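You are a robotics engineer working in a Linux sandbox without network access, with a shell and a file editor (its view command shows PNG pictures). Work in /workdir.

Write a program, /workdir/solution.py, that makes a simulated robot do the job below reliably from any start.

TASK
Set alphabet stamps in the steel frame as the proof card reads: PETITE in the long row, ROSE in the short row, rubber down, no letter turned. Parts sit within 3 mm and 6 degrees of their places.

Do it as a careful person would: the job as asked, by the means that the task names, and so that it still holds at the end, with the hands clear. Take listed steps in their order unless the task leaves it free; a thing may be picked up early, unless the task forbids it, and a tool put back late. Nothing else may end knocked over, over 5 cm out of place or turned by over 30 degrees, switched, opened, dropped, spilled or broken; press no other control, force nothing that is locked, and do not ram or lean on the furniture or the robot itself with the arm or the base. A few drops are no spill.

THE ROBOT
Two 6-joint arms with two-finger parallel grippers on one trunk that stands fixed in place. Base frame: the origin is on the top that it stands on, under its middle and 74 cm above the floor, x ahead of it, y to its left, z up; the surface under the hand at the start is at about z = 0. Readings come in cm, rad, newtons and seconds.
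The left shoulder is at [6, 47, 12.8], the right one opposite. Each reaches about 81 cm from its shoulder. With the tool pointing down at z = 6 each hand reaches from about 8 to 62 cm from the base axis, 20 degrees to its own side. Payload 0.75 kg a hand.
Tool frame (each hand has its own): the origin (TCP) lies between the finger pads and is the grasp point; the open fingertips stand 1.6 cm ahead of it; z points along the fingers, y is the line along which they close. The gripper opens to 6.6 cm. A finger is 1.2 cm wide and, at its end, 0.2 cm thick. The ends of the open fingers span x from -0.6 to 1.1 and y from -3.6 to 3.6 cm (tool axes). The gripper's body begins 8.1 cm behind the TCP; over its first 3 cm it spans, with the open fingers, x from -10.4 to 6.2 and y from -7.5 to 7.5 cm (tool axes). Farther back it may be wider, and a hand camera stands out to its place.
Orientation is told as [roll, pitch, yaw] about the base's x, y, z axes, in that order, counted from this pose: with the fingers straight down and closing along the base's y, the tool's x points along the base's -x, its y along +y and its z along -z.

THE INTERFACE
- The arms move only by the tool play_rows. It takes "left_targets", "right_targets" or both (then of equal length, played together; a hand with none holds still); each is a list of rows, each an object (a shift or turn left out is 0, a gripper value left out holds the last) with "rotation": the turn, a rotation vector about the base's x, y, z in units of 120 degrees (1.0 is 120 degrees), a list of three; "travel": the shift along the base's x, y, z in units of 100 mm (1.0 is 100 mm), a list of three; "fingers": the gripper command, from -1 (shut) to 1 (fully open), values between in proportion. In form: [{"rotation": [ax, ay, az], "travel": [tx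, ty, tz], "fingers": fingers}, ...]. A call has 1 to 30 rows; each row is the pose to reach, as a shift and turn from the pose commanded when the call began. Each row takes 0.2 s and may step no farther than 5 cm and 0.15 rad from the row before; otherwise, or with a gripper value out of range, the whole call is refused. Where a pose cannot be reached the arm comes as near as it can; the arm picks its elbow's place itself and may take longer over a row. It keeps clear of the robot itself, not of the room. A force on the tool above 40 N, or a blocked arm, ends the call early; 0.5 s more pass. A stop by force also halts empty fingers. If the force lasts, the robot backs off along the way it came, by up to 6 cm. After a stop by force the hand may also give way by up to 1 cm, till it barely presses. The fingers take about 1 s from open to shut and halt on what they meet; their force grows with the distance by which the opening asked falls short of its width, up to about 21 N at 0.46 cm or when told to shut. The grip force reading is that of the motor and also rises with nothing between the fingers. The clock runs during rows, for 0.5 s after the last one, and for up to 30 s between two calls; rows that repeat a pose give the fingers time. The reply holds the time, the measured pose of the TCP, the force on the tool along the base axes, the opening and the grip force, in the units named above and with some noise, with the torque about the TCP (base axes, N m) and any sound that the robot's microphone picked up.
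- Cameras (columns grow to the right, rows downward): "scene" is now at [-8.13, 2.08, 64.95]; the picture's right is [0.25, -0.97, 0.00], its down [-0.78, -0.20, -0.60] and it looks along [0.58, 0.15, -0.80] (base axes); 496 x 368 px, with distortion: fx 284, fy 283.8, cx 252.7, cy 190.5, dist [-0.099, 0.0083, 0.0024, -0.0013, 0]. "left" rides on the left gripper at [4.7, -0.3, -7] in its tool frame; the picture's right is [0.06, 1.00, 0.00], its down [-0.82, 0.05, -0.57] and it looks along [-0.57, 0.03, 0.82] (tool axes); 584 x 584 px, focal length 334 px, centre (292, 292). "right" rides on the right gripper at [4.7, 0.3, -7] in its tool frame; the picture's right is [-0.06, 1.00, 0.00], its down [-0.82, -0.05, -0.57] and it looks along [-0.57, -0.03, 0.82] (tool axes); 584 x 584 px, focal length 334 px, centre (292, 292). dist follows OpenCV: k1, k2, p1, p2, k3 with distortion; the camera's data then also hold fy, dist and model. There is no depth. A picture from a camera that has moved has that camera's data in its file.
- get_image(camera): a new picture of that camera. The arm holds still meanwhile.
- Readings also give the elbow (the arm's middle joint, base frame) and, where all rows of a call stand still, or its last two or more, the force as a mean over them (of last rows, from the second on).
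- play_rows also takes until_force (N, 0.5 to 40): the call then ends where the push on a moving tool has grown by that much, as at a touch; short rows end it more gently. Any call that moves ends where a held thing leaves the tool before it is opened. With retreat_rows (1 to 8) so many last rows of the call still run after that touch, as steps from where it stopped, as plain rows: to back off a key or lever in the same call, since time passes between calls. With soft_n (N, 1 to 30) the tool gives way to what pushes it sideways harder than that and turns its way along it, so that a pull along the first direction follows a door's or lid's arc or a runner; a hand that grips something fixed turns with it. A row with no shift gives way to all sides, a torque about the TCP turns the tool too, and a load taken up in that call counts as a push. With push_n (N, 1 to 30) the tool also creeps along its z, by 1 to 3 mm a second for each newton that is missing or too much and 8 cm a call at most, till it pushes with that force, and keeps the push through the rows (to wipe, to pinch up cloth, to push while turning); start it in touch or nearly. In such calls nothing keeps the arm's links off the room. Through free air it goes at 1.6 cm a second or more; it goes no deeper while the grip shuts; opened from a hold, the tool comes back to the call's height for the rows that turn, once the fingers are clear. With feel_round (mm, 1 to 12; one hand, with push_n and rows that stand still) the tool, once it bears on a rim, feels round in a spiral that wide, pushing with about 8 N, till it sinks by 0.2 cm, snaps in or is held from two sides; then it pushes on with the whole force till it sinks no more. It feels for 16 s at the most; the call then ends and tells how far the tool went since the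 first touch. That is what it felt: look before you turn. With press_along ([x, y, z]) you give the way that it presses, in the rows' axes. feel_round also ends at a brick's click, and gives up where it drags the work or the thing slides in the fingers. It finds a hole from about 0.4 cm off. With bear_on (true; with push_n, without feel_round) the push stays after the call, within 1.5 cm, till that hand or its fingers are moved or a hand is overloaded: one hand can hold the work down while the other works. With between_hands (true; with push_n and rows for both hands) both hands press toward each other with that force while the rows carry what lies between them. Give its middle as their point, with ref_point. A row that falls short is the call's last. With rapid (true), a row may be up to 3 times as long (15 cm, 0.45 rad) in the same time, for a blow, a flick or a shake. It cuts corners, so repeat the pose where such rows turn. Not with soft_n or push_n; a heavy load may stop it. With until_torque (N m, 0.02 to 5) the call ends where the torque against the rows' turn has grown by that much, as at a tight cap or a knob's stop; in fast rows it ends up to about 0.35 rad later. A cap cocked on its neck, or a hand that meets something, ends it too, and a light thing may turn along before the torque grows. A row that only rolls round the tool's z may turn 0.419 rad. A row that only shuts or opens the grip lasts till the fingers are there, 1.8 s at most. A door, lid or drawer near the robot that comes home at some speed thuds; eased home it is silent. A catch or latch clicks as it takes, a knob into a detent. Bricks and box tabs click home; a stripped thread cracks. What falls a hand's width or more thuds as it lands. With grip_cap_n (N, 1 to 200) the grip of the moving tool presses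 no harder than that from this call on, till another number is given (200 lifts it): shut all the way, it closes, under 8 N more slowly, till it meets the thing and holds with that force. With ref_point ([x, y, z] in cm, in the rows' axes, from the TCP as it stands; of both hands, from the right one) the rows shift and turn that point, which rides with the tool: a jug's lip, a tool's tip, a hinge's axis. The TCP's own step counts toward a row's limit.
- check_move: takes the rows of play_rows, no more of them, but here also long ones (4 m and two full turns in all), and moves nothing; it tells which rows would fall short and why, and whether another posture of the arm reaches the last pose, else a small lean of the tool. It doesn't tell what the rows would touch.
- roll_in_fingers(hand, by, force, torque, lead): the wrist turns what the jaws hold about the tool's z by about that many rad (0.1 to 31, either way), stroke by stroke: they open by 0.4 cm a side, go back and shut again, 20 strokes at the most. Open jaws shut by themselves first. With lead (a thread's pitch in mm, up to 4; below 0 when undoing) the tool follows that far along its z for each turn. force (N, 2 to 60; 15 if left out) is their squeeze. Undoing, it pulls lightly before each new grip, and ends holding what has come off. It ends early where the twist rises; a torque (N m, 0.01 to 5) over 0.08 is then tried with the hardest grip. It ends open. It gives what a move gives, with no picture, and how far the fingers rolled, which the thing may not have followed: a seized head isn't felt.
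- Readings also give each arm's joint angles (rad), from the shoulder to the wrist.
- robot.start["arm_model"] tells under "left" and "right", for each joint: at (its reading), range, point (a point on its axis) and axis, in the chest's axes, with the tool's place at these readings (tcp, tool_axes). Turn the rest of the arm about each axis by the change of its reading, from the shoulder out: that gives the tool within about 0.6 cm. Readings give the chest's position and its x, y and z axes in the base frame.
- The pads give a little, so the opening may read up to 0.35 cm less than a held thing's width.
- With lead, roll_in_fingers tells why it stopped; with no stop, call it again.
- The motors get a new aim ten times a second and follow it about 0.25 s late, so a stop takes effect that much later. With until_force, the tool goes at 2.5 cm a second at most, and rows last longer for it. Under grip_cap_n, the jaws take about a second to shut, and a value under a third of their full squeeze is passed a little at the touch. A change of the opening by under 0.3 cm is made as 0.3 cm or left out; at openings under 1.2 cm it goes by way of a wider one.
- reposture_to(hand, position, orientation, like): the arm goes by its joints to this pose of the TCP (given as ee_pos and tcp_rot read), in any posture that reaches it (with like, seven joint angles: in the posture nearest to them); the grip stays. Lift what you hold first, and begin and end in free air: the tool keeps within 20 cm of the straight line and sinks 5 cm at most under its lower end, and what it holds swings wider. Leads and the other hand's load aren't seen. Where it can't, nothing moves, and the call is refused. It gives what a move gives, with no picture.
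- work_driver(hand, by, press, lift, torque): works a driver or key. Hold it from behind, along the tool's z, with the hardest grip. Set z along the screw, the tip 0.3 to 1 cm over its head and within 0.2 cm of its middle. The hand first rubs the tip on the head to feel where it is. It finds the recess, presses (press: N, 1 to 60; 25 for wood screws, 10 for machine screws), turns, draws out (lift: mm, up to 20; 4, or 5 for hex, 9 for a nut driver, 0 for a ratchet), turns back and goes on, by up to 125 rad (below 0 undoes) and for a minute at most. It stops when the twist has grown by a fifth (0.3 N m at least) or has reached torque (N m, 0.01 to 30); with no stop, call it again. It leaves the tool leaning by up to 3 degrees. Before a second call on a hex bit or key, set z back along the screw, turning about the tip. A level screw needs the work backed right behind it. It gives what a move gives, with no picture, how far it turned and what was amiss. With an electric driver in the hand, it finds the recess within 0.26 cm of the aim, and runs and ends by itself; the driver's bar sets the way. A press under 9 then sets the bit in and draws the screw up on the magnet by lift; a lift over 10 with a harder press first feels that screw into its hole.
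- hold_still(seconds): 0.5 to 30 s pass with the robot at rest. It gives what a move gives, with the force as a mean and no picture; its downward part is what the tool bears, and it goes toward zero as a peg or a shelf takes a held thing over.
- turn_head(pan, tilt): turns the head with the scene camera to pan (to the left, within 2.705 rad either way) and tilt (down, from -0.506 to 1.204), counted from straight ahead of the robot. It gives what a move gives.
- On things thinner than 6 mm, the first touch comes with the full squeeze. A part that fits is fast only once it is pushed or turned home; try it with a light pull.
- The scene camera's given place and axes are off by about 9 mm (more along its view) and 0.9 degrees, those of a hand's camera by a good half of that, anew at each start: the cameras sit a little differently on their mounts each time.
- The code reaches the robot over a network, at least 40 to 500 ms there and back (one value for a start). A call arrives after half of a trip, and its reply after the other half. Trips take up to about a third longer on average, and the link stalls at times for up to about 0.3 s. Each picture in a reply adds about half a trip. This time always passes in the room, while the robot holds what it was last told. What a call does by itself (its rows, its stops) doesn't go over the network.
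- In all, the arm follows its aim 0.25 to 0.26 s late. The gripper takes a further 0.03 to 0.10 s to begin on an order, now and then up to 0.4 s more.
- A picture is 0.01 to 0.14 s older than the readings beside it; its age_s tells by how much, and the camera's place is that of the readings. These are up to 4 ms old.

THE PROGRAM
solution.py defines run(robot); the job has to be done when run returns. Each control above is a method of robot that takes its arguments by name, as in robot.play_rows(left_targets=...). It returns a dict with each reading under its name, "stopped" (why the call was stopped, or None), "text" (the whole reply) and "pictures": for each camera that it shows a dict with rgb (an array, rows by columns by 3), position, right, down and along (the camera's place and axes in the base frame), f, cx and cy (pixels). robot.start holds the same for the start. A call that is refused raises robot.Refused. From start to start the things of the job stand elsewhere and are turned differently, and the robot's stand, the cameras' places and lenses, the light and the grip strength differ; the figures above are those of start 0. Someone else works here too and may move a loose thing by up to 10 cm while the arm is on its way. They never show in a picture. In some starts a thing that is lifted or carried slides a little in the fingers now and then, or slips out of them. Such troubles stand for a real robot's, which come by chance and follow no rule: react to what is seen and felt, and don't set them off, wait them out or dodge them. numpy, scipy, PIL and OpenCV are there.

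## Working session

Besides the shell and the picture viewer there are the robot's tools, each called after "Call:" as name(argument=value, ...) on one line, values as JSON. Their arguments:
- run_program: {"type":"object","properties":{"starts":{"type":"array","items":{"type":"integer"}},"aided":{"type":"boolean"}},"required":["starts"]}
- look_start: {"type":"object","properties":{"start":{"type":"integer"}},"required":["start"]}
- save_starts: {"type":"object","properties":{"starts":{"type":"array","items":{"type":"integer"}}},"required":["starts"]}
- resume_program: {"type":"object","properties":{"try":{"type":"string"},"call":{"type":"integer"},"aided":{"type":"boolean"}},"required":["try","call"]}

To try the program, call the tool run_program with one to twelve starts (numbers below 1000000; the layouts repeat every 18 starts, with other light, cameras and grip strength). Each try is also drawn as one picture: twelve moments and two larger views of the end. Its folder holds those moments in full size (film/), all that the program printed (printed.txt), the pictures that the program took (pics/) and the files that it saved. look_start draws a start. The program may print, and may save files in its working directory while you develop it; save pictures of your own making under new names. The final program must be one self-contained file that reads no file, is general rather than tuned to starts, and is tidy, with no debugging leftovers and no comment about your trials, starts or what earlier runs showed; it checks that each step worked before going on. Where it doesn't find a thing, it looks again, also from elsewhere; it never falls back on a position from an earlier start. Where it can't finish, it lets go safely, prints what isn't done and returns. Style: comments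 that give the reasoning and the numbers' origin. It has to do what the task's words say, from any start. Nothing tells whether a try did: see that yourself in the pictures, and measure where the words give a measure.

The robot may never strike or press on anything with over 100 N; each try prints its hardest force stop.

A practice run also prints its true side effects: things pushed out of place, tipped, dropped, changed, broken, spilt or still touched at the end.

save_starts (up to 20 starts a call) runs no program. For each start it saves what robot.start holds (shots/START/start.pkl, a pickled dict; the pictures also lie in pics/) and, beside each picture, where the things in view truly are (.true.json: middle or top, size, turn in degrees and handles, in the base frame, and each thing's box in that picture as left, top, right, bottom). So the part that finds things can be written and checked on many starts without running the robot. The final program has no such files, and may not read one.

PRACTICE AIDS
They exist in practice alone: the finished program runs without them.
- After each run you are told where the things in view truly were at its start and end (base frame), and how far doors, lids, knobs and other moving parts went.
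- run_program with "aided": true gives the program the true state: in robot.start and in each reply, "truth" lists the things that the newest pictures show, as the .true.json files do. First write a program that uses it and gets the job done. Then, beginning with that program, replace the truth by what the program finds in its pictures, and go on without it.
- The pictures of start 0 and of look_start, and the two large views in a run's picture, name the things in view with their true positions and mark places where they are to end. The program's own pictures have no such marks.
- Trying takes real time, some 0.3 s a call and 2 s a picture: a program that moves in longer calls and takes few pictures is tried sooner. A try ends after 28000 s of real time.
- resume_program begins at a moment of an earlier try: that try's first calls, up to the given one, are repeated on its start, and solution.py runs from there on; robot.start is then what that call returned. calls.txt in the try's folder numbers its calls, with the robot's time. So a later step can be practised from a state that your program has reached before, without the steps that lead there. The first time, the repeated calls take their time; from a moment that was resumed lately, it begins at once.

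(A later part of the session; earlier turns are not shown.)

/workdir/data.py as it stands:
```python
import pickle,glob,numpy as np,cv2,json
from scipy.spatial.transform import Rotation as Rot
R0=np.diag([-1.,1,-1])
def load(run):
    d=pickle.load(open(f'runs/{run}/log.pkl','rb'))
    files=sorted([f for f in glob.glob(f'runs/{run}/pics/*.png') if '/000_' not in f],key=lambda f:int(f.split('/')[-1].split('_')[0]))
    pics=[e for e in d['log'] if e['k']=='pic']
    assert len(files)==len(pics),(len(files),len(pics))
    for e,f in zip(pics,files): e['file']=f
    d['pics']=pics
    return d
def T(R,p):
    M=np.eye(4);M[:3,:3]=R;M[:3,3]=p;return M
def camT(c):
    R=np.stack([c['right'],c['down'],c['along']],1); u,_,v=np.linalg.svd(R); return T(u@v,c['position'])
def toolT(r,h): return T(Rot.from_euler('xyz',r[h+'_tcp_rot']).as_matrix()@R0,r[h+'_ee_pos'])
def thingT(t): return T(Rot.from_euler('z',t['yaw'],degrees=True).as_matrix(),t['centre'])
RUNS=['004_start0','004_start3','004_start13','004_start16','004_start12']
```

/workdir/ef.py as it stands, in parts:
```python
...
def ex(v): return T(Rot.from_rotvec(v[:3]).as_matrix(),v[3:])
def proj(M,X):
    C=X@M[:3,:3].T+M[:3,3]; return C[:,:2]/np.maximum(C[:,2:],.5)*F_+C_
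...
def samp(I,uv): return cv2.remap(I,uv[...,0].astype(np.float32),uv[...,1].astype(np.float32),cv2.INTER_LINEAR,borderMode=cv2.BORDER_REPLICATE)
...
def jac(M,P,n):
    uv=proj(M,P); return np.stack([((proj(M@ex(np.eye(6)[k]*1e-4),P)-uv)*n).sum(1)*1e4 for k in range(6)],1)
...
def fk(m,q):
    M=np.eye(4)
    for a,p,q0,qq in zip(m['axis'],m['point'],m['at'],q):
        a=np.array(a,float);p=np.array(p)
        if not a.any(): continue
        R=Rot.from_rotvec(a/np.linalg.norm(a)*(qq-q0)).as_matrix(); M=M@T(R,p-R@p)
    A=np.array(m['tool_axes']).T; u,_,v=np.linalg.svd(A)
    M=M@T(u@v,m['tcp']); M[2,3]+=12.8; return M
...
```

View /workdir/v/a.png

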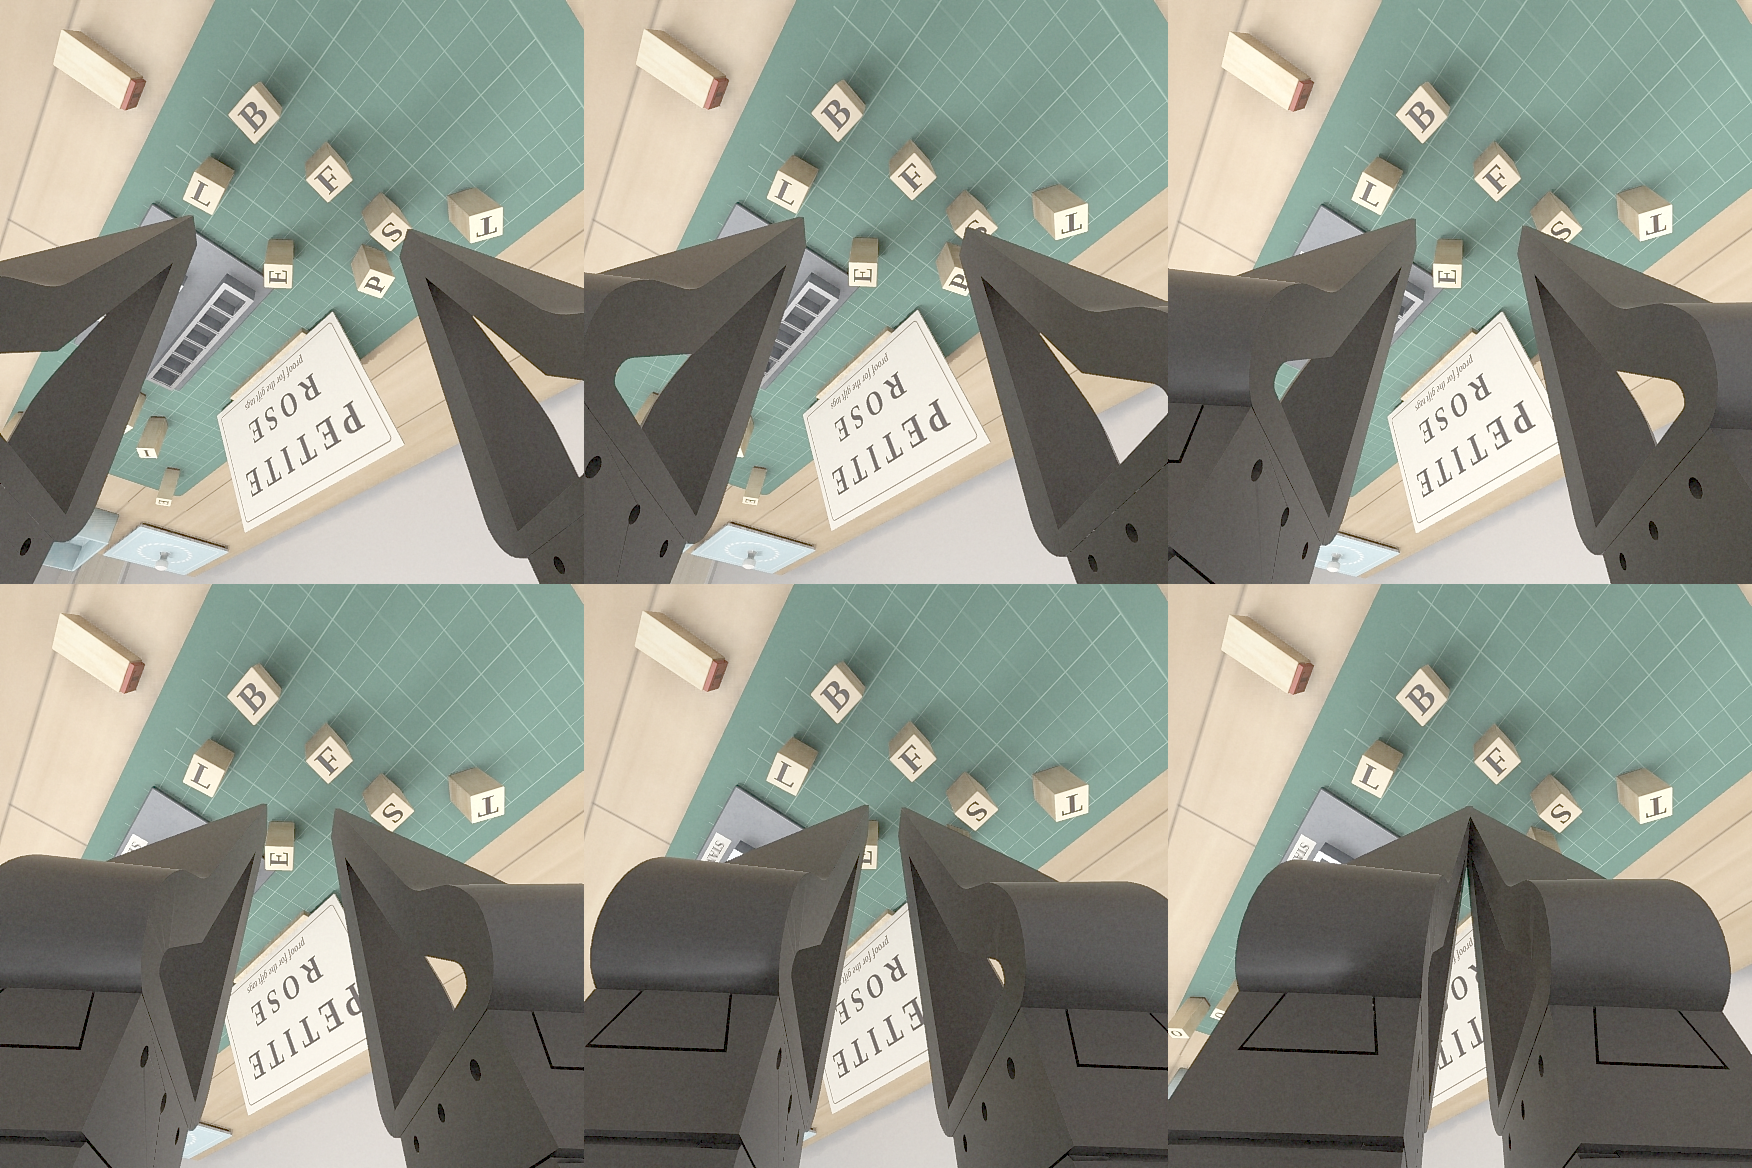

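```bash
cd /workdir; export OMP_NUM_THREADS=1 OPENBLAS_NUM_THREADS=1; cat > t6.py <<'E'
from ef import *
np.set_printoptions(precision=3,suppress=True,linewidth=170)
def fmodel(g,gap):
    ax,ay,bx,by,cx,cy,dx,dy,ex_,ey=g
    A=np.array([ax,ay,1.6]);B=np.array([bx,by,1.6]);Cc=np.array([cx,cy,-4.5]);D=np.array([dx,dy,-1.5]);E=np.array([ex_,ey,1.6])
    P=[];Tn=[]
    for s in(-1,1):
        for a,b,n in((D,E,16),(A,B,8),(B,Cc,24)):
            u=np.linspace(.08,.92,n)[:,None]; p=(a+(b-a)*u+[0,gap/2,0])*[1,s,1]; P.append(p); Tn.append(np.tile((b-a)*[1,s,1]*s/np.linalg.norm(b-a),(n,1)))
    return np.vstack(P),np.vstack(Tn)
def fmeas(L,M,P,Tn,rng):
    uv=proj(M,P); t=proj(M,P+.02*Tn)-uv; t/=np.linalg.norm(t,axis=1,keepdims=True); n=np.c_[-t[:,1],t[:,0]]
    s=np.arange(-rng-1,rng+1.01,.5); q=uv[:,None]+s[None,:,None]*n[:,None]; pr=sum(samp(L,q+o*t[:,None]) for o in(-1.5,0,1.5))/3
    d=(pr[:,4:]-pr[:,:-4]); s=s[2:-2]; wt=np.exp(-np.maximum(pr[:,:-4]-45,0)/15)[:,1:-1]
    pk=(d[:,1:-1]>=d[:,2:])&(d[:,1:-1]>d[:,:-2]); j=np.argmax(np.minimum(d[:,1:-1],25)*pk*np.roll(wt,3,1),1)+1; i=np.arange(len(j))
    a,b,c=d[i,j-1],d[i,j],d[i,j+1]; off=s[j]+.25*(a-c)/np.minimum(a-2*b+c,-1e-6)
    return uv+off[:,None]*n,n,(uv.min(1)>4)&(uv.max(1)<579)&(b>8)&pk[i,j-1]
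d=load('004_start16'); s0=pickle.load(open("shots/16/start.pkl",'rb')); mount=np.linalg.inv(toolT(s0,'left'))@camT(s0['pictures']['left'])
M=np.linalg.inv(T(np.eye(3),[.25,-.28,-1.1])@mount)
px={6.6:[[(193,215),(196,243),(88,515),(0,278)],[(408,229),(401,256),(496,535),(584,305)]],2.11:[[(266,219),(266,248),(207,520),(110,277)],[(336,225),(332,252),(375,525),(500,297)]]}
def res(x):
    R=[]
    for gap,fs in px.items():
        P,_=fmodel(x[:10],gap); uv=proj(M@ex(np.r_[0,0,0,0,x[10:]]),P).reshape(2,48,2)
        for u,(A,B,C,D) in zip(uv,np.array(fs,float)):
            for a,b,sl in((D,A,slice(0,16)),(A,B,slice(16,24)),(B,C,slice(24,48))):
                t=(b-a)/np.linalg.norm(b-a); R+=list((u[sl]-a)@[-t[1],t[0]])
    return np.r_[R,(x[0]-x[8])*50,(x[9]-x[1]-.1)*50]
s=least_squares(res,[.6,0,-.6,0,-2,.2,1.5,1.5,.6,.1,0,0]); g=s.x[:10]; print(s.x,s.fun.std())
sets=[]
for run in RUNS:
    d=load(run); s0=pickle.load(open(f"shots/{run.split('start')[1]}/start.pkl",'rb'))
    for h in('left','right'):
        mount=np.linalg.inv(toolT(s0,h))@camT(s0['pictures'][h])
        ps=[(cv2.GaussianBlur(cv2.imread(e['file']).astype(np.float32).max(2),(0,0),.7),e['r'][h+'_finger_gap']) for e in d['pics'] if e['h']==h and e['tag']=='fing' and e['r'][h+'_finger_gap']>2]
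        sets.append(dict(n=(run,h),M0=np.linalg.inv(mount),x=np.zeros(6),ps=ps))
for it,rng in enumerate((40,30,20,10,6,4,3,3,3,3,3)):
    H=np.eye(10)*100; b=np.zeros(10)
    for S in sets:
        Js=[];Gs=[];rs=[];ws=[]; M=S['M0']@ex(S['x'])
        for L,gap in S['ps']:
            P,Tn=fmodel(g,gap); q,n,ok=fmeas(L,M,P,Tn,rng); uv=proj(M,P); r=((q-uv)*n).sum(1); rs.append(r); ws.append(ok/(1+(r/(rng/4))**2)); Js.append(jac(M,P,n))
            Gs.append(np.stack([((proj(M,fmodel(g+np.eye(10)[k]*1e-4,gap)[0])-uv)*n).sum(1)*1e4 for k in range(10)],1))
        J,G,r,w=np.vstack(Js),np.vstack(Gs),np.concatenate(rs),np.concatenate(ws); Pm=np.diag([.3/.008**2]*3+[.3/.5**2]*3); A=J.T@(J*w[:,None])+Pm
        dx=np.linalg.solve(A,J.T@(w*r)-Pm@S['x']); S['x']+=dx; r=r-J@dx; Bm=J.T@(G*w[:,None]); H+=G.T@(G*w[:,None])-Bm.T@np.linalg.solve(A,Bm); b+=G.T@(w*r); S['q']=(np.median(abs(r)),(abs(r)<1).mean())
    if it>4: g=g+np.linalg.solve(H,b)
print(g)
for S in sets:
    E=np.linalg.inv(ex(S['x'])); print(S['n'],np.degrees(-S['x'][:3]),E[:3,3],np.array(S['q']))
E
python3 t6.py
```

```text
[ 0.908  0.034  0.053  0.009 -1.865  0.488  0.56   3.668  0.907  0.135 -0.093 -0.045] 1.138992220574419
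[ 0.909  0.001 -0.191 -0.008 -2.43   0.622  1.371  1.641  0.785  0.188]
('004_start0', 'left') [2.032 1.137 0.502] [ 0.032 -0.362 -0.583] [0.773 0.567]
('004_start0', 'right') [0.568 0.158 1.006] [-0.279  0.287  0.15 ] [0.683 0.608]
('004_start3', 'left') [ 0.072 -0.204  0.135] [ 0.426  0.228 -0.689] [0.2   0.942]
('004_start3', 'right') [-0.018 -0.725  0.119] [ 0.512 -0.102 -0.501] [0.172 1.   ]
('004_start13', 'left') [-0.367  0.137  0.165] [ 0.051  0.345 -0.196] [0.164 0.954]
('004_start13', 'right') [ 0.148 -0.573 -0.22 ] [ 0.59   0.019 -0.643] [0.149 0.985]
('004_start16', 'left') [ 0.414 -0.401 -0.012] [ 0.118 -0.184 -1.093] [0.172 0.958]
('004_start16', 'right') [-0.171 -0.153  0.65 ] [ 0.099  0.097 -0.269] [0.112 0.994]
('004_start12', 'left') [-0.32   0.331 -0.115] [-0.492 -0.278  0.069] [0.241 0.944]
('004_start12', 'right') [-0.088  0.007  0.261] [ 0.169  0.755 -0.188] [0.186 0.975]
```

```bash
cd /workdir; export OMP_NUM_THREADS=1 OPENBLAS_NUM_THREADS=1; sed -i 's/^for run in RUNS:$/for run in RUNS[1:]:/' t6.py; python3 t6.py | head -2; cat > t7.py <<'E'
from ef import *
np.set_printoptions(precision=4,suppress=True,linewidth=170)
d=load(RUNS[0])
for h in('left','right'):
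    m=d['start']['arm_model'][h]; M=np.eye(4)
    for a,p,q0 in zip(m['axis'],m['point'],m['at']):
        a=np.array(a,float);p=np.array(p)
        if not a.any(): continue
        print(h,M[:3,:3]@a,M[:3,:3]@p+M[:3,3]); R=Rot.from_rotvec(a/np.linalg.norm(a)*(-q0)).as_matrix(); M=M@T(R,p-R@p)
    print(fk(m,np.zeros(7))[:3])
def ik(m,M,q):
    f=lambda q:(lambda A:np.r_[(A-M)[:3,3],Rot.from_matrix(A[:3,:3]@M[:3,:3].T).as_rotvec()*20,q[2]])(fk(m,q))
    return least_squares(f,q,method='lm').x
for run in RUNS:
  d=load(run)
  for h in('left','right'):
    m=d['start']['arm_model'][h]; Q=[];Qc=[]
    for e in d['log']:
        if e['k']=='go' and e['h']==h:
            q=np.array(e['r'][h+'_joint angles']); Q.append(q); Qc.append(ik(m,T(e['R'],e['p']),q))
    Q=np.array(Q);Qc=np.array(Qc); E=(Qc-Q)[1:]; D=np.diff(Qc,axis=0); Q=Q[1:]; out=[]
    for j in(0,1,3,4,5,6):
        s=abs(D[:,j])>.04; f=[np.sign(D[:,j])]
        if j==1: f+=[np.sin(Q[:,1]+.197),np.sin(Q[:,1]+Q[:,3])]
        if j==3: f+=[np.sin(Q[:,1]+Q[:,3])]
        A=np.array(f).T[s]; c=np.linalg.lstsq(A,E[s,j],rcond=None)[0]; out.append(f'{np.round(c*1000,1)}~{1000*np.std(E[s,j]-A@c):.1f}')
    print(run[4:],h,*out)
E
python3 t7.py
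```

```text
[ 0.908  0.034  0.053  0.009 -1.865  0.488  0.56   3.668  0.907  0.135 -0.093 -0.045] 1.138992220574419
[ 0.91   0.001 -0.194 -0.009 -2.448  0.62   1.387  1.568  0.783  0.182]
left [ 0.  0. -1.] [ 6.  47.  -4.8]
left [-0.  1.  0.] [ 6. 47.  0.]
left [-0.  1.  0.] [11.959  46.9973 30.0004]
left [-0.0001 -0.     -1.    ] [11.9563 47.0008 50.0002]
left [-0.0001  1.     -0.    ] [11.9545 46.9986 59.997 ]
left [-0.0001 -0.0001 -1.    ] [11.9572 46.9998 70.4798]
[[ 1.      0.0005 -0.0007 11.9437]
 [-0.0005  1.      0.0001 46.999 ]
 [ 0.0007 -0.      1.     92.772 ]]
right [0. 0. 1.] [  6.  -47.   -4.8]
right [0.0001 1.     0.    ] [  6. -47.   0.]
right [ 0.0001  1.     -0.    ] [ 11.9526 -47.0041  30.0042]
right [-0.  0.  1.] [ 11.9538 -47.0006  50.0021]
right [0.0002 1.     0.    ] [ 11.9495 -46.9988  60.002 ]
right [-0.0001  0.      1.    ] [ 11.9512 -46.9971  70.4846]
[[  1.      -0.0007  -0.0009  11.938 ]
 [  0.0007   1.      -0.     -46.9943]
 [  0.0009   0.       1.      92.7766]]
start0 left [6.5]~3.1 [  7.3 -16.5  -9. ]~2.8 [  6.4 -10.9]~3.4 [1.2]~2.1 [2.1]~3.0 [7.3]~3.6
start0 right [4.4]~0.8 [ 13.4 -44.5   4.8]~4.2 [  6.3 -11. ]~6.2 [0.]~nan [2.6]~3.8 [7.3]~1.7
start3 left [4.7]~1.5 [  7.8 -15.9  -8.9]~3.2 [  8.8 -11.6]~3.9 [2.5]~2.8 [2.8]~3.3 [4.9]~3.6
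start3 right [3.1]~2.3 [ 10.7 -26.4  -4.9]~3.6 [  8.1 -11.5]~3.5 [0.]~nan [2.9]~2.7 [6.3]~2.4
start13 left [2.5]~3.3 [  9.8 -19.9  -9.8]~3.5 [ 6.5 -9.6]~4.5 [1.]~2.2 [2.]~3.5 [7.4]~3.8
start13 right [5.8]~1.9 [  9.1 -23.9  -5.2]~3.5 [  7.5 -13.9]~5.3 [0.]~nan [2.7]~3.0 [4.5]~2.5
start16 left [5.7]~1.9 [  8.5 -17.1  -9.7]~3.3 [  7.5 -11. ]~3.9 [2.2]~1.3 [2.9]~3.4 [5.1]~3.0
start16 right [5.9]~2.4 [ 10.  -19.   -7.9]~3.3 [  6.9 -12.5]~3.9 [0.]~nan [3.2]~2.9 [6.7]~3.0
start12 left [5.5]~1.5 [  7.7 -10.1  -9.5]~2.7 [  9.2 -12.8]~3.8 [1.4]~2.1 [2.6]~3.3 [4.1]~2.4
start12 right [3.5]~1.5 [ 13.  -45.1   6.6]~3.4 [  8.8 -13. ]~5.4 [0.]~nan [3.1]~3.0 [8.4]~2.3
numpy/_core/_methods.py:222: RuntimeWarning: Degrees of freedom <= 0 for slice
  ret = _var(a, axis=axis, dtype=dtype, out=out, ddof=ddof,
numpy/_core/_methods.py:180: RuntimeWarning: invalid value encountered in divide
  arrmean = um.true_divide(arrmean, div, out=arrmean,
numpy/_core/_methods.py:214: RuntimeWarning: invalid value encountered in scalar divide
  ret = ret.dtype.type(ret / rcount)
```

```bash
cd /workdir
cat > kin.py <<'E'
import numpy as np, pickle
from scipy.spatial.transform import Rotation as Rot
R0=np.diag([-1.,1,-1])
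def T(R,p):
    M=np.eye(4);M[:3,:3]=R;M[:3,3]=p;return M
def rz(a): c,s=np.cos(a),np.sin(a); return np.array([[c,-s,0],[s,c,0],[0,0,1]])
def ry(a): c,s=np.cos(a),np.sin(a); return np.array([[c,0,s],[0,1,0],[-s,0,c]])
SH={'left':np.array([6,47,12.8]),'right':np.array([6,-47,12.8])}
def FK(h,q):
    R=rz(q[0])@ry(q[1]); p=SH[h]+R@[5.955,0,30]; R=R@ry(q[2]); p=p+R[:,2]*30; R=R@rz(q[3])@ry(q[4])@rz(q[5]); return T(R,p+R[:,2]*19.97)
def IK(h,M):
    w=M[:3,3]-19.97*M[:3,2]-SH[h]; a=np.arctan2(w[1],w[0]); r=np.hypot(w[0],w[1]); L=np.hypot(5.955,30); k=np.arctan2(5.955,30); D=np.hypot(r,w[2])
    b=np.arccos((D*D-L*L-900)/(60*L)); s=np.arctan2(r,w[2])-np.arctan2(30*np.sin(b),L+30*np.cos(b))-k
    W=(rz(a)@ry(s+b+k)).T@M[:3,:3]
    return np.array([a,s,b+k,np.arctan2(W[1,2],W[0,2]),np.arccos(W[2,2]),np.arctan2(W[2,1],-W[2,0])])
def toolT(r,h): return T(Rot.from_euler('xyz',r[h+'_tcp_rot']).as_matrix()@R0,r[h+'_ee_pos'])
E
cat kin.py > solution.py; cat >> solution.py <<'E'
def run(robot):
    log=[];cmd={};q={}
    for h,p in(('left',[30,22,14]),('right',[30,-1,14])):
        robot.reposture_to(hand=h,position=[p[0],p[1],22],orientation=[0,0,0]); cmd[h]=T(R0,[p[0],p[1],22]); q[h]=IK(h,T(R0,p))
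    def play(ds,tag):
        kw={}
        for h in cmd:
            Ms=[FK(h,q[h]+d[h] if isinstance(d,dict) else q[h]+d) for d in ds]
            kw[h+'_targets']=[dict(travel=list((M-cmd[h])[:3,3]/10),rotation=list(Rot.from_matrix(M[:3,:3]@cmd[h][:3,:3].T).as_rotvec()/np.radians(120))) for M in Ms]; cmd[h]=Ms[-1]
        r=robot.play_rows(**kw); log.append((tag,dict(cmd),{k:v for k,v in r.items() if k not in('text','pictures')}))
    d0={h:IK(h,cmd[h])-q[h] for h in cmd}
    play([{h:d0[h]*s for h in cmd} for s in(.7,.4,.15,.03,0)],'go')
    for k in range(3): play([0],'hold')
    v=0
    for s,n in((1,12),(-1,16),(1,4)):
        for k in range(n): v+=s*.0025; play([v],'step')
        for k in range(3): play([v],'hold')
    for amp in(.02,.03):
        for k in range(4):
            v+=[.003,-.002,.001,-.004][k]
            play([v+amp*a for a in(1,1,-.8,-.8,.6,.6,-.5,-.5,.4,.4,-.3,-.3,.2,.2,-.1,-.1,0)],'dither'); play([v],'hold')
    pickle.dump(log,open('log.pkl','wb'))
E
```

```text
(no output)
```

Call:
run_program(starts=[4], aided=true)

```text
start 4: the program crashed; ended at 73 s after 56 calls; force stops 0; side effects: none; picture: runs/005_start4/film.png
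truly, at the start (base frame, cm): steel stamp frame middle [29.4, 22.0, 1.8], turned -90.0 degrees; letter p stamp middle [40.5, 42.1, 2.9], turned 43.0 degrees; letter e stamp middle [33.4, -12.6, 2.9], turned 125.0 degrees; letter t stamp middle [42.4, 56.7, 2.9], turned -145.0 degrees; letter i stamp middle [45.5, 8.1, 2.9], turned 39.0 degrees; letter t stamp middle [46.8, 44.9, 2.9], turned -167.0 degrees; letter e stamp middle [26.9, 7.1, 2.9], turned -146.0 degrees; letter r stamp middle [28.3, 55.3, 2.9], turned 168.0 degrees; letter o stamp middle [23.5, -8.9, 2.9], turned 89.0 degrees; letter s stamp middle [47.2, 38.6, 2.9], turned 140.0 degrees; letter e stamp middle [39.8, -1.9, 2.9], turned -137.0 degrees; proof card middle [45.1, 22.0, 6.8], turned -90.0 degrees; letter q stamp middle [26.0, 1.0, 2.9], turned 89.0 degrees; letter f stamp middle [32.0, 43.0, 2.9], turned 84.0 degrees; green craft board middle [35.0, 22.0, 0.3], turned -90.0 degrees; letter l stamp middle [26.0, 37.0, 2.9], turned 7.0 degrees
truly, at the end (base frame, cm): steel stamp frame middle [29.4, 22.0, 1.8], turned -90.0 degrees; letter p stamp middle [40.5, 42.1, 2.9], turned 43.0 degrees; letter e stamp middle [33.4, -12.6, 2.9], turned 125.0 degrees; letter t stamp middle [42.4, 56.7, 2.9], turned -145.0 degrees; letter i stamp middle [45.5, 8.1, 2.9], turned 39.0 degrees; letter t stamp middle [46.8, 44.9, 2.9], turned -167.0 degrees; letter e stamp middle [26.9, 7.1, 2.9], turned -146.0 degrees; letter r stamp middle [28.3, 55.3, 2.9], turned 168.0 degrees; letter o stamp middle [23.5, -8.9, 2.9], turned 89.0 degrees; letter s stamp middle [47.2, 38.6, 2.9], turned 140.0 degrees; letter e stamp middle [39.8, -1.9, 2.9], turned -137.0 degrees; letter q stamp middle [26.0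, 1.0, 2.9], turned 89.0 degrees; letter c stamp middle [32.0, 7.0, 2.9], turned 170.0 degrees; green craft board middle [35.0, 22.0, 0.3], turned -90.0 degrees; proof card middle [45.1, 22.0, 6.8], turned -90.0 degrees; letter l stamp middle [26.0, 37.0, 2.9], turned 7.0 degrees
Traceback (most recent call last):
  File "solution.py", line 37, in run
    play([v+amp*a for a in(1,1,-.8,-.8,.6,.6,-.5,-.5,.4,.4,-.3,-.3,.2,.2,-.1,-.1,0)],'dither'); play([v],'hold')
    ~~~~^^^^^^^^^^^^^^^^^^^^^^^^^^^^^^^^^^^^^^^^^^^^^^^^^^^^^^^^^^^^^^^^^^^^^^^^^^^^^^^^^^^^^^
  File "solution.py", line 26, in play
    r=robot.play_rows(**kw); log.append((tag,dict(cmd),{k:v for k,v in r.items() if k not in('text','pictures')}))
Refused: row 3 steps farther than a row can; nothing moved
```

```bash
cd /workdir; python3 -c "
from kin import *
np.set_printoptions(precision=1,suppress=True,linewidth=170,floatmode='fixed',sign=' ')
L=pickle.load(open('runs/005_start4/log.pkl','rb')); q0={h:IK(h,L[0][1][h]) for h in SH}
for tag,c,r in L:
    print(tag[0],'%5.1f %5.1f'%(r['clock'],1000*(IK('left',c['left'])-q0['left'])[0]),*[' '.join('%.1f'%v for v in 1000*(IK(h,toolT(r,h))-q0[h]))+' |' for h in SH])
"
```

```text
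Traceback (most recent call last):
  File "<string>", line 4, in <module>
    L=pickle.load(open('runs/005_start4/log.pkl','rb')); q0={h:IK(h,L[0][1][h]) for h in SH}
                  ~~~~^^^^^^^^^^^^^^^^^^^^^^^^^^^^^^^^
FileNotFoundError: [Errno 2] No such file or directory: 'runs/005_start4/log.pkl'
```

```bash
cd /workdir; sed -i 's/for amp in(.02,.03):/for amp in(np.array([.012,.02,-.018,.005,.007,.015]),):/' solution.py
```

```text
(no output)
```

Call:
run_program(starts=[4], aided=true)

```text
start 4: the program ran to its end; ended at 73 s after 55 calls; force stops 0; side effects: none; picture: runs/006_start4/film.png
truly, at the start (base frame, cm): steel stamp frame middle [29.4, 22.0, 1.8], turned -90.0 degrees; letter p stamp middle [40.5, 42.1, 2.9], turned 43.0 degrees; letter e stamp middle [33.4, -12.6, 2.9], turned 125.0 degrees; letter t stamp middle [42.4, 56.7, 2.9], turned -145.0 degrees; letter i stamp middle [45.5, 8.1, 2.9], turned 39.0 degrees; letter t stamp middle [46.8, 44.9, 2.9], turned -167.0 degrees; letter e stamp middle [26.9, 7.1, 2.9], turned -146.0 degrees; letter r stamp middle [28.3, 55.3, 2.9], turned 168.0 degrees; letter o stamp middle [23.5, -8.9, 2.9], turned 89.0 degrees; letter s stamp middle [47.2, 38.6, 2.9], turned 140.0 degrees; letter e stamp middle [39.8, -1.9, 2.9], turned -137.0 degrees; proof card middle [45.1, 22.0, 6.8], turned -90.0 degrees; letter q stamp middle [26.0, 1.0, 2.9], turned 89.0 degrees; letter f stamp middle [32.0, 43.0, 2.9], turned 84.0 degrees; green craft board middle [35.0, 22.0, 0.3], turned -90.0 degrees; letter l stamp middle [26.0, 37.0, 2.9], turned 7.0 degrees
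truly, at the end (base frame, cm): steel stamp frame middle [29.4, 22.0, 1.8], turned -90.0 degrees; letter p stamp middle [40.5, 42.1, 2.9], turned 43.0 degrees; letter e stamp middle [33.4, -12.6, 2.9], turned 125.0 degrees; letter t stamp middle [42.4, 56.7, 2.9], turned -145.0 degrees; letter i stamp middle [45.5, 8.1, 2.9], turned 39.0 degrees; letter t stamp middle [46.8, 44.9, 2.9], turned -167.0 degrees; letter e stamp middle [26.9, 7.1, 2.9], turned -146.0 degrees; letter r stamp middle [28.3, 55.3, 2.9], turned 168.0 degrees; letter o stamp middle [23.5, -8.9, 2.9], turned 89.0 degrees; letter s stamp middle [47.2, 38.6, 2.9], turned 140.0 degrees; letter e stamp middle [39.8, -1.9, 2.9], turned -137.0 degrees; letter q stamp middle [26.0, 1.0, 2.9], turned 89.0 degrees; letter c stamp middle [32.0, 7.0, 2.9], turned 170.0 degrees; green craft board middle [35.0, 22.0, 0.3], turned -90.0 degrees; letter l stamp middle [26.0, 37.0, 2.9], turned 7.0 degrees; proof card middle [45.1, 22.0, 6.8], turned -90.0 degrees
```

```bash
cd /workdir; python3 -c "
from kin import *
np.set_printoptions(precision=1,suppress=True,linewidth=170,floatmode='fixed',sign=' ')
L=pickle.load(open('runs/006_start4/log.pkl','rb')); q0={h:IK(h,L[0][1][h]) for h in SH}
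for tag,c,r in L:
    print(tag[0],'%.0f :'%(1000*(IK('left',c['left'])-q0['left'])[0]),*[' '.join('%.0f'%v for v in 1e4*(IK(h,toolT(r,h))-q0[h]))+' |' for h in SH])
"
```

```text
g 0 : 23 17 18 28 64 15 | -41 415 -72 15 38 -34 |
h 0 : 31 23 18 13 72 27 | -39 413 -72 15 39 -32 |
h 0 : 29 23 25 13 65 25 | -38 406 -64 15 38 -32 |
h 0 : 19 40 25 20 55 13 | -36 404 -63 15 39 -30 |
s 2 : 33 39 125 5 -29 31 | -31 364 65 6 -31 -24 |
s 5 : 31 84 156 10 15 29 | 16 345 98 6 67 31 |
s 8 : 29 115 155 91 64 24 | 16 364 55 65 109 48 |
s 10 : 56 153 171 82 102 35 | 57 347 123 63 90 88 |
s 12 : 121 179 183 77 113 103 | 63 346 143 116 165 90 |
s 15 : 120 175 204 144 132 102 | 91 359 144 161 173 106 |
s 17 : 135 204 215 152 140 115 | 130 356 267 170 178 159 |
s 20 : 205 212 247 161 155 254 | 141 343 285 175 163 169 |
s 22 : 209 243 294 213 154 243 | 180 349 303 218 170 205 |
s 25 : 214 307 287 244 239 244 | 220 343 368 213 173 242 |
s 27 : 255 317 291 239 260 268 | 243 342 380 273 201 261 |
s 30 : 266 342 338 302 229 280 | 254 337 478 308 179 285 |
h 30 : 275 350 337 286 237 274 | 252 359 444 317 217 283 |
h 30 : 273 349 342 293 240 270 | 256 356 456 318 208 286 |
h 30 : 275 349 349 293 233 272 | 257 351 472 318 197 286 |
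s 27 : 285 352 361 280 259 288 | 258 370 454 278 254 288 |
s 25 : 262 364 351 280 215 283 | 260 379 442 234 258 292 |
s 22 : 256 362 353 279 159 274 | 262 387 330 233 250 300 |
s 20 : 245 360 352 256 164 201 | 249 392 310 234 212 269 |
s 17 : 223 373 341 174 141 205 | 230 393 299 196 137 255 |
s 15 : 180 358 308 178 155 170 | 205 401 229 186 217 251 |
s 12 : 146 356 284 169 89 154 | 179 401 222 140 204 229 |
s 10 : 125 349 219 154 132 158 | 119 395 201 130 150 171 |
s 8 : 106 306 216 62 108 126 | 117 386 215 92 31 65 |
s 5 : 100 281 202 62 77 118 | 90 387 195 68 94 47 |
s 2 : 83 232 188 48 54 124 | 73 396 165 26 106 23 |
s 0 : 55 229 130 44 59 26 | 24 377 96 30 73 -14 |
s -3 : 2 181 130 45 8 -10 | 2 349 17 5 10 -41 |
s -5 : -3 158 125 -28 -36 -12 | -15 288 60 -23 -112 -55 |
s -8 : -7 141 74 -48 -33 9 | -19 286 22 -25 -27 -70 |
s -10 : -60 94 71 -31 -95 -31 | -48 240 17 -58 -84 -67 |
h -10 : -62 94 64 -31 -88 -33 | -56 240 7 -58 -74 -75 |
h -10 : -60 90 62 -39 -89 -28 | -52 219 32 -89 -82 -70 |
h -10 : -60 101 56 -39 -94 -28 | -53 224 11 -89 -68 -71 |
s -8 : -64 91 64 -38 -121 -33 | -57 218 16 -84 -75 -75 |
s -5 : -64 90 62 -38 -118 -33 | -57 215 41 -93 -124 -75 |
s -3 : -64 97 47 -3 -45 -43 | -53 204 57 -28 -16 -54 |
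s 0 : -1 87 53 -10 9 22 | -39 222 24 -15 18 -40 |
h 0 : 5 84 56 -18 15 31 | -37 220 27 -14 17 -38 |
h 0 : 5 85 58 -18 12 31 | -36 224 20 -14 20 -37 |
h 0 : 7 88 55 -18 12 33 | -34 222 21 -14 21 -35 |
d 3 : 17 186 127 17 5 35 | 24 270 83 7 45 21 |
h 3 : 7 178 133 31 -7 20 | 25 263 97 7 37 21 |
d 1 : -5 161 95 -6 69 20 | 6 228 138 12 1 23 |
h 1 : -13 155 95 8 61 7 | 6 228 132 12 7 23 |
d 2 : 22 169 77 -13 57 28 | 51 213 147 13 6 48 |
h 2 : 22 169 77 -13 57 28 | 51 213 147 13 6 48 |
d -2 : -50 97 57 -4 1 -28 | -20 190 116 -17 -78 -1 |
h -2 : -48 100 55 -4 1 -26 | -20 184 127 -17 -82 0 |
```

```bash
cd /workdir; python3 -c "
from kin import *
L=pickle.load(open('runs/006_start4/log.pkl','rb')); h='left'
for tag,c,r in L[:34]:
    M=toolT(r,h); q=np.array(r[h+'_joint angles'])[[0,1,3,4,5,6]]*[-1,1,1,-1,1,-1]
    f=lambda a:' '.join('%.1f'%v for v in a)
    print(tag[0],f(10*(M-c[h])[:3,3]),'|',f(1000*Rot.from_matrix(M[:3,:3]@c[h][:3,:3].T).as_rotvec()),'|',f(1000*(q-IK(h,c[h]))),'|',f(1000*(q-IK(h,M))[[1,2,4]]),'|',f(r[h+'_force']))
"; tail -3 runs/006_start4/calls.txt | cut -c1-400
```

```text
g -0.3 2.2 -1.1 | 9.0 5.0 -0.0 | 2.8 2.1 0.6 2.0 6.8 4.8 | 0.4 -1.3 0.3 | -0.3 0.1 2.4
h -0.4 2.3 -1.3 | 9.0 7.0 -0.0 | 2.8 2.1 0.6 2.0 6.8 4.8 | -0.2 -1.2 -0.5 | 0.5 0.8 2.3
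h -0.5 2.3 -1.5 | 9.0 7.0 -0.0 | 2.8 2.1 2.6 2.0 6.8 4.8 | -0.2 0.1 0.2 | 0.4 0.6 1.6
h -0.5 2.0 -2.1 | 10.0 7.0 -0.0 | 2.8 4.1 2.6 2.0 5.8 4.8 | 0.1 0.0 0.2 | 0.0 0.5 2.2
s -1.3 1.2 -3.3 | 2.9 5.5 0.7 | 0.3 1.6 9.1 -0.5 -3.7 0.3 | 0.2 -0.9 1.7 | 0.5 -1.2 2.2
s -2.7 0.7 -4.2 | 4.9 10.0 1.4 | -2.2 4.1 9.6 -3.0 -1.2 -0.2 | 0.7 -1.0 2.3 | -0.5 1.4 0.4
s -2.4 0.6 -3.6 | 8.9 6.4 -0.0 | -4.7 3.6 7.1 -0.5 -0.7 -2.7 | -0.4 -1.0 0.4 | -1.5 0.2 0.3
s -2.8 0.2 -3.8 | 7.9 9.8 2.6 | -3.2 6.1 6.6 -3.0 2.8 -5.2 | 0.8 -0.5 2.6 | -2.3 0.8 -0.2
s -1.8 0.3 -3.4 | 4.0 10.1 3.3 | -0.7 5.6 6.1 -5.5 -1.7 -0.7 | 0.2 0.3 -0.5 | 1.2 -2.3 1.8
s -1.7 0.1 -2.3 | 4.0 4.4 2.0 | -3.2 3.1 4.6 -1.0 -2.2 -3.2 | 0.6 -0.8 -0.4 | 0.8 0.0 2.6
s -1.6 -0.9 -2.1 | 1.1 3.7 2.6 | -2.7 4.6 4.1 -3.5 -1.7 -3.7 | 1.6 0.1 1.8 | 0.1 -1.0 2.1
s -0.8 -0.0 -1.7 | -1.8 3.9 -3.7 | 0.8 2.1 5.6 -6.0 -4.2 5.8 | 0.9 0.9 0.3 | -0.6 -0.5 2.0
s -1.0 -0.1 -2.6 | 0.3 2.1 -3.2 | -1.7 2.6 6.1 -1.5 -4.7 3.3 | 0.8 -0.9 2.4 | 0.1 -0.5 1.6
s -1.6 -0.3 -2.9 | 5.5 6.2 -2.8 | -3.2 5.1 3.6 -2.0 -0.2 0.8 | -0.6 -0.1 0.9 | -2.2 -0.1 1.5
s -1.1 -0.8 -1.9 | 0.6 5.3 -0.1 | -1.7 2.6 3.1 -3.5 -2.7 0.3 | -1.6 1.5 -1.2 | -0.5 -0.7 2.3
s -0.6 -1.0 -2.5 | 0.8 0.4 -1.6 | -2.2 4.1 3.6 -2.0 -5.2 -1.2 | -0.1 -0.2 1.9 | -0.3 -0.3 1.1
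h -0.7 -0.9 -2.7 | 0.8 2.4 0.4 | -2.2 4.1 3.6 -2.0 -5.2 -1.2 | -0.9 -0.1 1.1 | -0.2 0.0 1.4
h -0.8 -0.7 -2.8 | 1.8 2.4 0.3 | -2.2 4.1 3.6 -2.0 -5.2 -1.2 | -0.8 -0.6 0.8 | 0.0 -0.1 1.3
h -0.8 -0.6 -3.0 | 1.8 2.4 0.3 | -2.2 6.1 5.6 -2.0 -5.2 -1.2 | 1.2 0.7 1.5 | -0.3 -0.1 1.0
s -1.4 2.0 -4.9 | 10.6 10.3 -0.6 | 0.3 8.6 8.1 0.5 -0.7 1.3 | 0.8 -0.6 0.9 | 0.0 0.5 1.5
s -1.1 2.4 -6.5 | 14.5 11.1 -3.2 | 0.8 11.1 10.6 3.0 -4.2 2.8 | -0.4 0.5 -0.8 | 1.3 0.3 1.1
s -0.4 3.3 -8.1 | 17.3 11.0 -3.8 | 3.3 13.6 13.1 5.5 -6.7 5.3 | -0.2 0.3 -0.1 | 0.4 0.5 0.4
s -1.0 4.7 -9.4 | 23.2 15.8 2.4 | 5.8 16.1 15.6 4.0 -4.2 1.8 | 0.1 0.3 -0.6 | 0.6 0.3 -1.9
s -2.0 4.3 -11.1 | 23.1 23.6 1.8 | 4.3 18.6 16.1 -0.5 -3.7 4.3 | -1.2 -0.5 -0.4 | 1.2 -0.2 -2.8
s -2.4 4.6 -11.2 | 28.1 24.3 0.1 | 3.8 21.1 17.6 2.0 -1.2 3.8 | 0.3 1.8 -1.7 | 0.8 1.3 -1.7
s -1.8 4.0 -12.1 | 28.0 22.0 -2.4 | 2.3 23.6 16.1 3.5 -1.7 4.3 | 0.5 0.2 1.8 | 1.1 -0.7 -2.8
s -1.6 4.3 -11.7 | 32.0 24.6 -5.1 | 1.8 24.1 11.6 6.0 3.8 4.8 | -0.9 -0.3 0.5 | 0.5 0.6 -2.3
s -2.8 4.0 -11.7 | 28.0 29.3 -1.6 | 2.3 22.6 12.1 -2.5 5.3 6.3 | -0.5 -2.0 2.0 | 0.6 -0.2 -1.8
s -2.1 4.9 -12.1 | 30.0 27.9 -2.2 | 4.8 24.1 14.6 -0.0 3.8 8.8 | 1.0 -0.6 1.1 | 1.5 -0.5 -1.5
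s -1.9 5.5 -11.6 | 30.0 26.4 -4.8 | 5.3 20.6 16.1 0.5 3.3 11.3 | -0.1 -0.3 0.4 | 1.3 -0.2 -2.5
s -1.4 5.4 -11.5 | 33.0 26.0 1.6 | 4.8 22.1 12.6 3.0 5.8 4.8 | -0.8 -0.5 -0.1 | 0.9 -1.2 -3.3
s -1.8 5.2 -11.5 | 33.1 22.5 -1.0 | 3.3 20.6 15.1 5.5 4.3 3.3 | -0.0 -0.4 1.0 | 0.9 -0.4 -1.9
s -2.1 5.2 -12.2 | 30.1 25.9 0.3 | 5.8 21.1 16.6 2.0 3.8 5.8 | 0.3 -1.0 2.4 | 1.1 -0.8 -2.1
s -1.3 5.5 -11.8 | 31.3 26.3 -2.4 | 7.3 22.6 15.1 4.5 4.3 8.3 | 1.0 0.1 0.0 | -0.2 0.7 -3.0
53 67.0 s play_rows
54 71.3 s play_rows
55 72.3 s play_rows
```

```bash
cd /workdir
cat kin.py > solution.py; cat >> solution.py <<'E'
def run(robot):
    log=[]
    robot.reposture_to(hand='left',position=[28,16,25],orientation=[0,0,0])
    R=rz(np.pi/2)@ry(-1.0)
    robot.reposture_to(hand='right',position=[28,-22,33],orientation=list(Rot.from_matrix(R).as_euler('xyz')))
    for yaw,f in((0,0),(-1.5708,0)):
        robot.reposture_to(hand='left',position=[28,10,22],orientation=[0,0,yaw])
        r=robot.play_rows(left_targets=[dict(fingers=f)]*3)
        p=robot.get_image(camera='right')['pictures']['right']; log.append((r,p))
    pickle.dump(log,open('log.pkl','wb'))
E
```

```text
(no output)
```

Call:
run_program(starts=[13], aided=true)

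```text
start 13: the program ran to its end; ended at 11 s after 8 calls; force stops 0; side effects: none; picture: runs/007_start13/film.png
truly, at the start (base frame, cm): steel stamp frame middle [28.5, 4.3, 1.8], turned -4.0 degrees; letter p stamp middle [46.3, 27.2, 2.9], turned -1.0 degrees; letter e stamp middle [46.6, -24.9, 2.9], turned 80.0 degrees; letter t stamp middle [44.7, 32.2, 2.9], turned 57.0 degrees; letter i stamp middle [43.6, -9.1, 2.9], turned -116.0 degrees; letter t stamp middle [31.2, 41.5, 2.9], turned 7.0 degrees; letter e stamp middle [30.9, -12.2, 2.9], turned -90.0 degrees; letter r stamp middle [14.1, 31.0, 2.3], turned 27.0 degrees; letter o stamp middle [24.7, -26.1, 2.9], turned 8.0 degrees; letter s stamp middle [42.7, 25.1, 2.9], turned 78.0 degrees; letter e stamp middle [38.1, -15.0, 2.9], turned 99.0 degrees; napkin middle [54.9, 68.5, 2.5], its own corners [[57.9, 77.7, 0.2], [52.7, 71.9, 1.0], [56.8, 56.8, 0.0], [61.9, 59.4, 4.8]], 18% lying open; letter q stamp middle [26.0, -14.0, 2.9], turned 89.0 degrees; letter c stamp middle [32.0, -8.0, 2.9], turned 170.0 degrees; letter f stamp middle [32.0, 28.0, 2.9], turned 84.0 degrees; letter b stamp middle [26.0, 28.0, 2.9], turned 81.0 degrees
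truly, at the end (base frame, cm): steel stamp frame middle [28.5, 4.3, 1.8], turned -4.0 degrees; letter p stamp middle [46.3, 27.2, 2.9], turned -1.0 degrees; letter e stamp middle [46.6, -24.9, 2.9], turned 80.0 degrees; letter t stamp middle [44.7, 32.2, 2.9], turned 57.0 degrees; letter i stamp middle [43.6, -9.1, 2.9], turned -116.0 degrees; letter t stamp middle [31.2, 41.5, 2.9], turned 7.0 degrees; letter e stamp middle [30.9, -12.2, 2.9], turned -90.0 degrees; letter r stamp middle [14.1, 31.0, 2.3], turned 27.0 degrees; letter o stamp middle [24.7, -26.1, 2.9], turned 8.0 degrees; letter s stamp middle [42.7, 25.1, 2.9], turned 78.0 degrees; letter e stamp middle [38.1, -15.0, 2.9], turned 99.0 degrees; letter l stamp middle [26.0, 22.0, 2.9], turned 7.0 degrees; green craft board middle [35.0, 7.0, 0.3], turned -90.0 degrees; proof card middle [45.1, 7.0, 6.8], turned -90.0 degrees; letter b stamp middle [26.0, 28.0, 2.9], turned 81.0 degrees; letter c stamp middle [32.0, -8.0, 2.9], turned 170.0 degrees
```

```bash
cd /workdir; cat > t8.py <<'E'
from ef import *
L=pickle.load(open('runs/007_start13/log.pkl','rb')); ims=[]
d=load('004_start13')
X={'left':np.r_[np.radians([0.524,-0.187,0.388,-0.653,-0.763,-0.248,0.297,-1.293]),0,0,0],'right':np.r_[np.radians([-0.183,-0.523,0.852,0.856,-1.222,-0.182,-0.448,3.553]),.699,.129,-.718]}
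def true(r,h):
    x=X[h]; return fk(d['start']['arm_model'][h],np.array(r[h+'_joint angles'])+[x[0],x[1],0,x[2],x[3],x[4],0])@ex(x[5:])
for k,(r,p) in enumerate(L):
    C=true(r,'right')@np.linalg.inv(toolT(r,'right'))@camT(p); M=np.linalg.inv(C)@true(r,'left'); print(np.linalg.inv(M)[:3,3])
    a,z=np.meshgrid(np.arange(-14,14,1/30),np.arange(-22,4,1/30)); P=np.stack([a,0*a,z] if k==0 else [0*a,a,z],-1)
    im=samp(p['rgb'][:,:,::-1].copy(),proj(M,P.reshape(-1,3)).reshape(*a.shape,2)); im=(255*(im/255.)**.55).astype(np.uint8)
    for v in range(-14,14,2): cv2.line(im,((v+14)*30,0),((v+14)*30,780),(0,160,0) if v else (0,0,255),1); cv2.putText(im,str(v),((v+14)*30,775),0,.5,(255,0,0),1)
    for v in range(-22,4,2): cv2.line(im,(0,(v+22)*30),(840,(v+22)*30),(0,160,0) if v else (0,0,255),1); cv2.putText(im,str(v),(0,(v+22)*30),0,.5,(255,0,0),1)
    ims.append(im)
cv2.imwrite('v/a.png',np.hstack(ims))
E
python3 t8.py
```

```text
[  1.22159232 -40.91401906 -11.81692114]
[-40.87410899  -1.40443923 -11.84910732]
```

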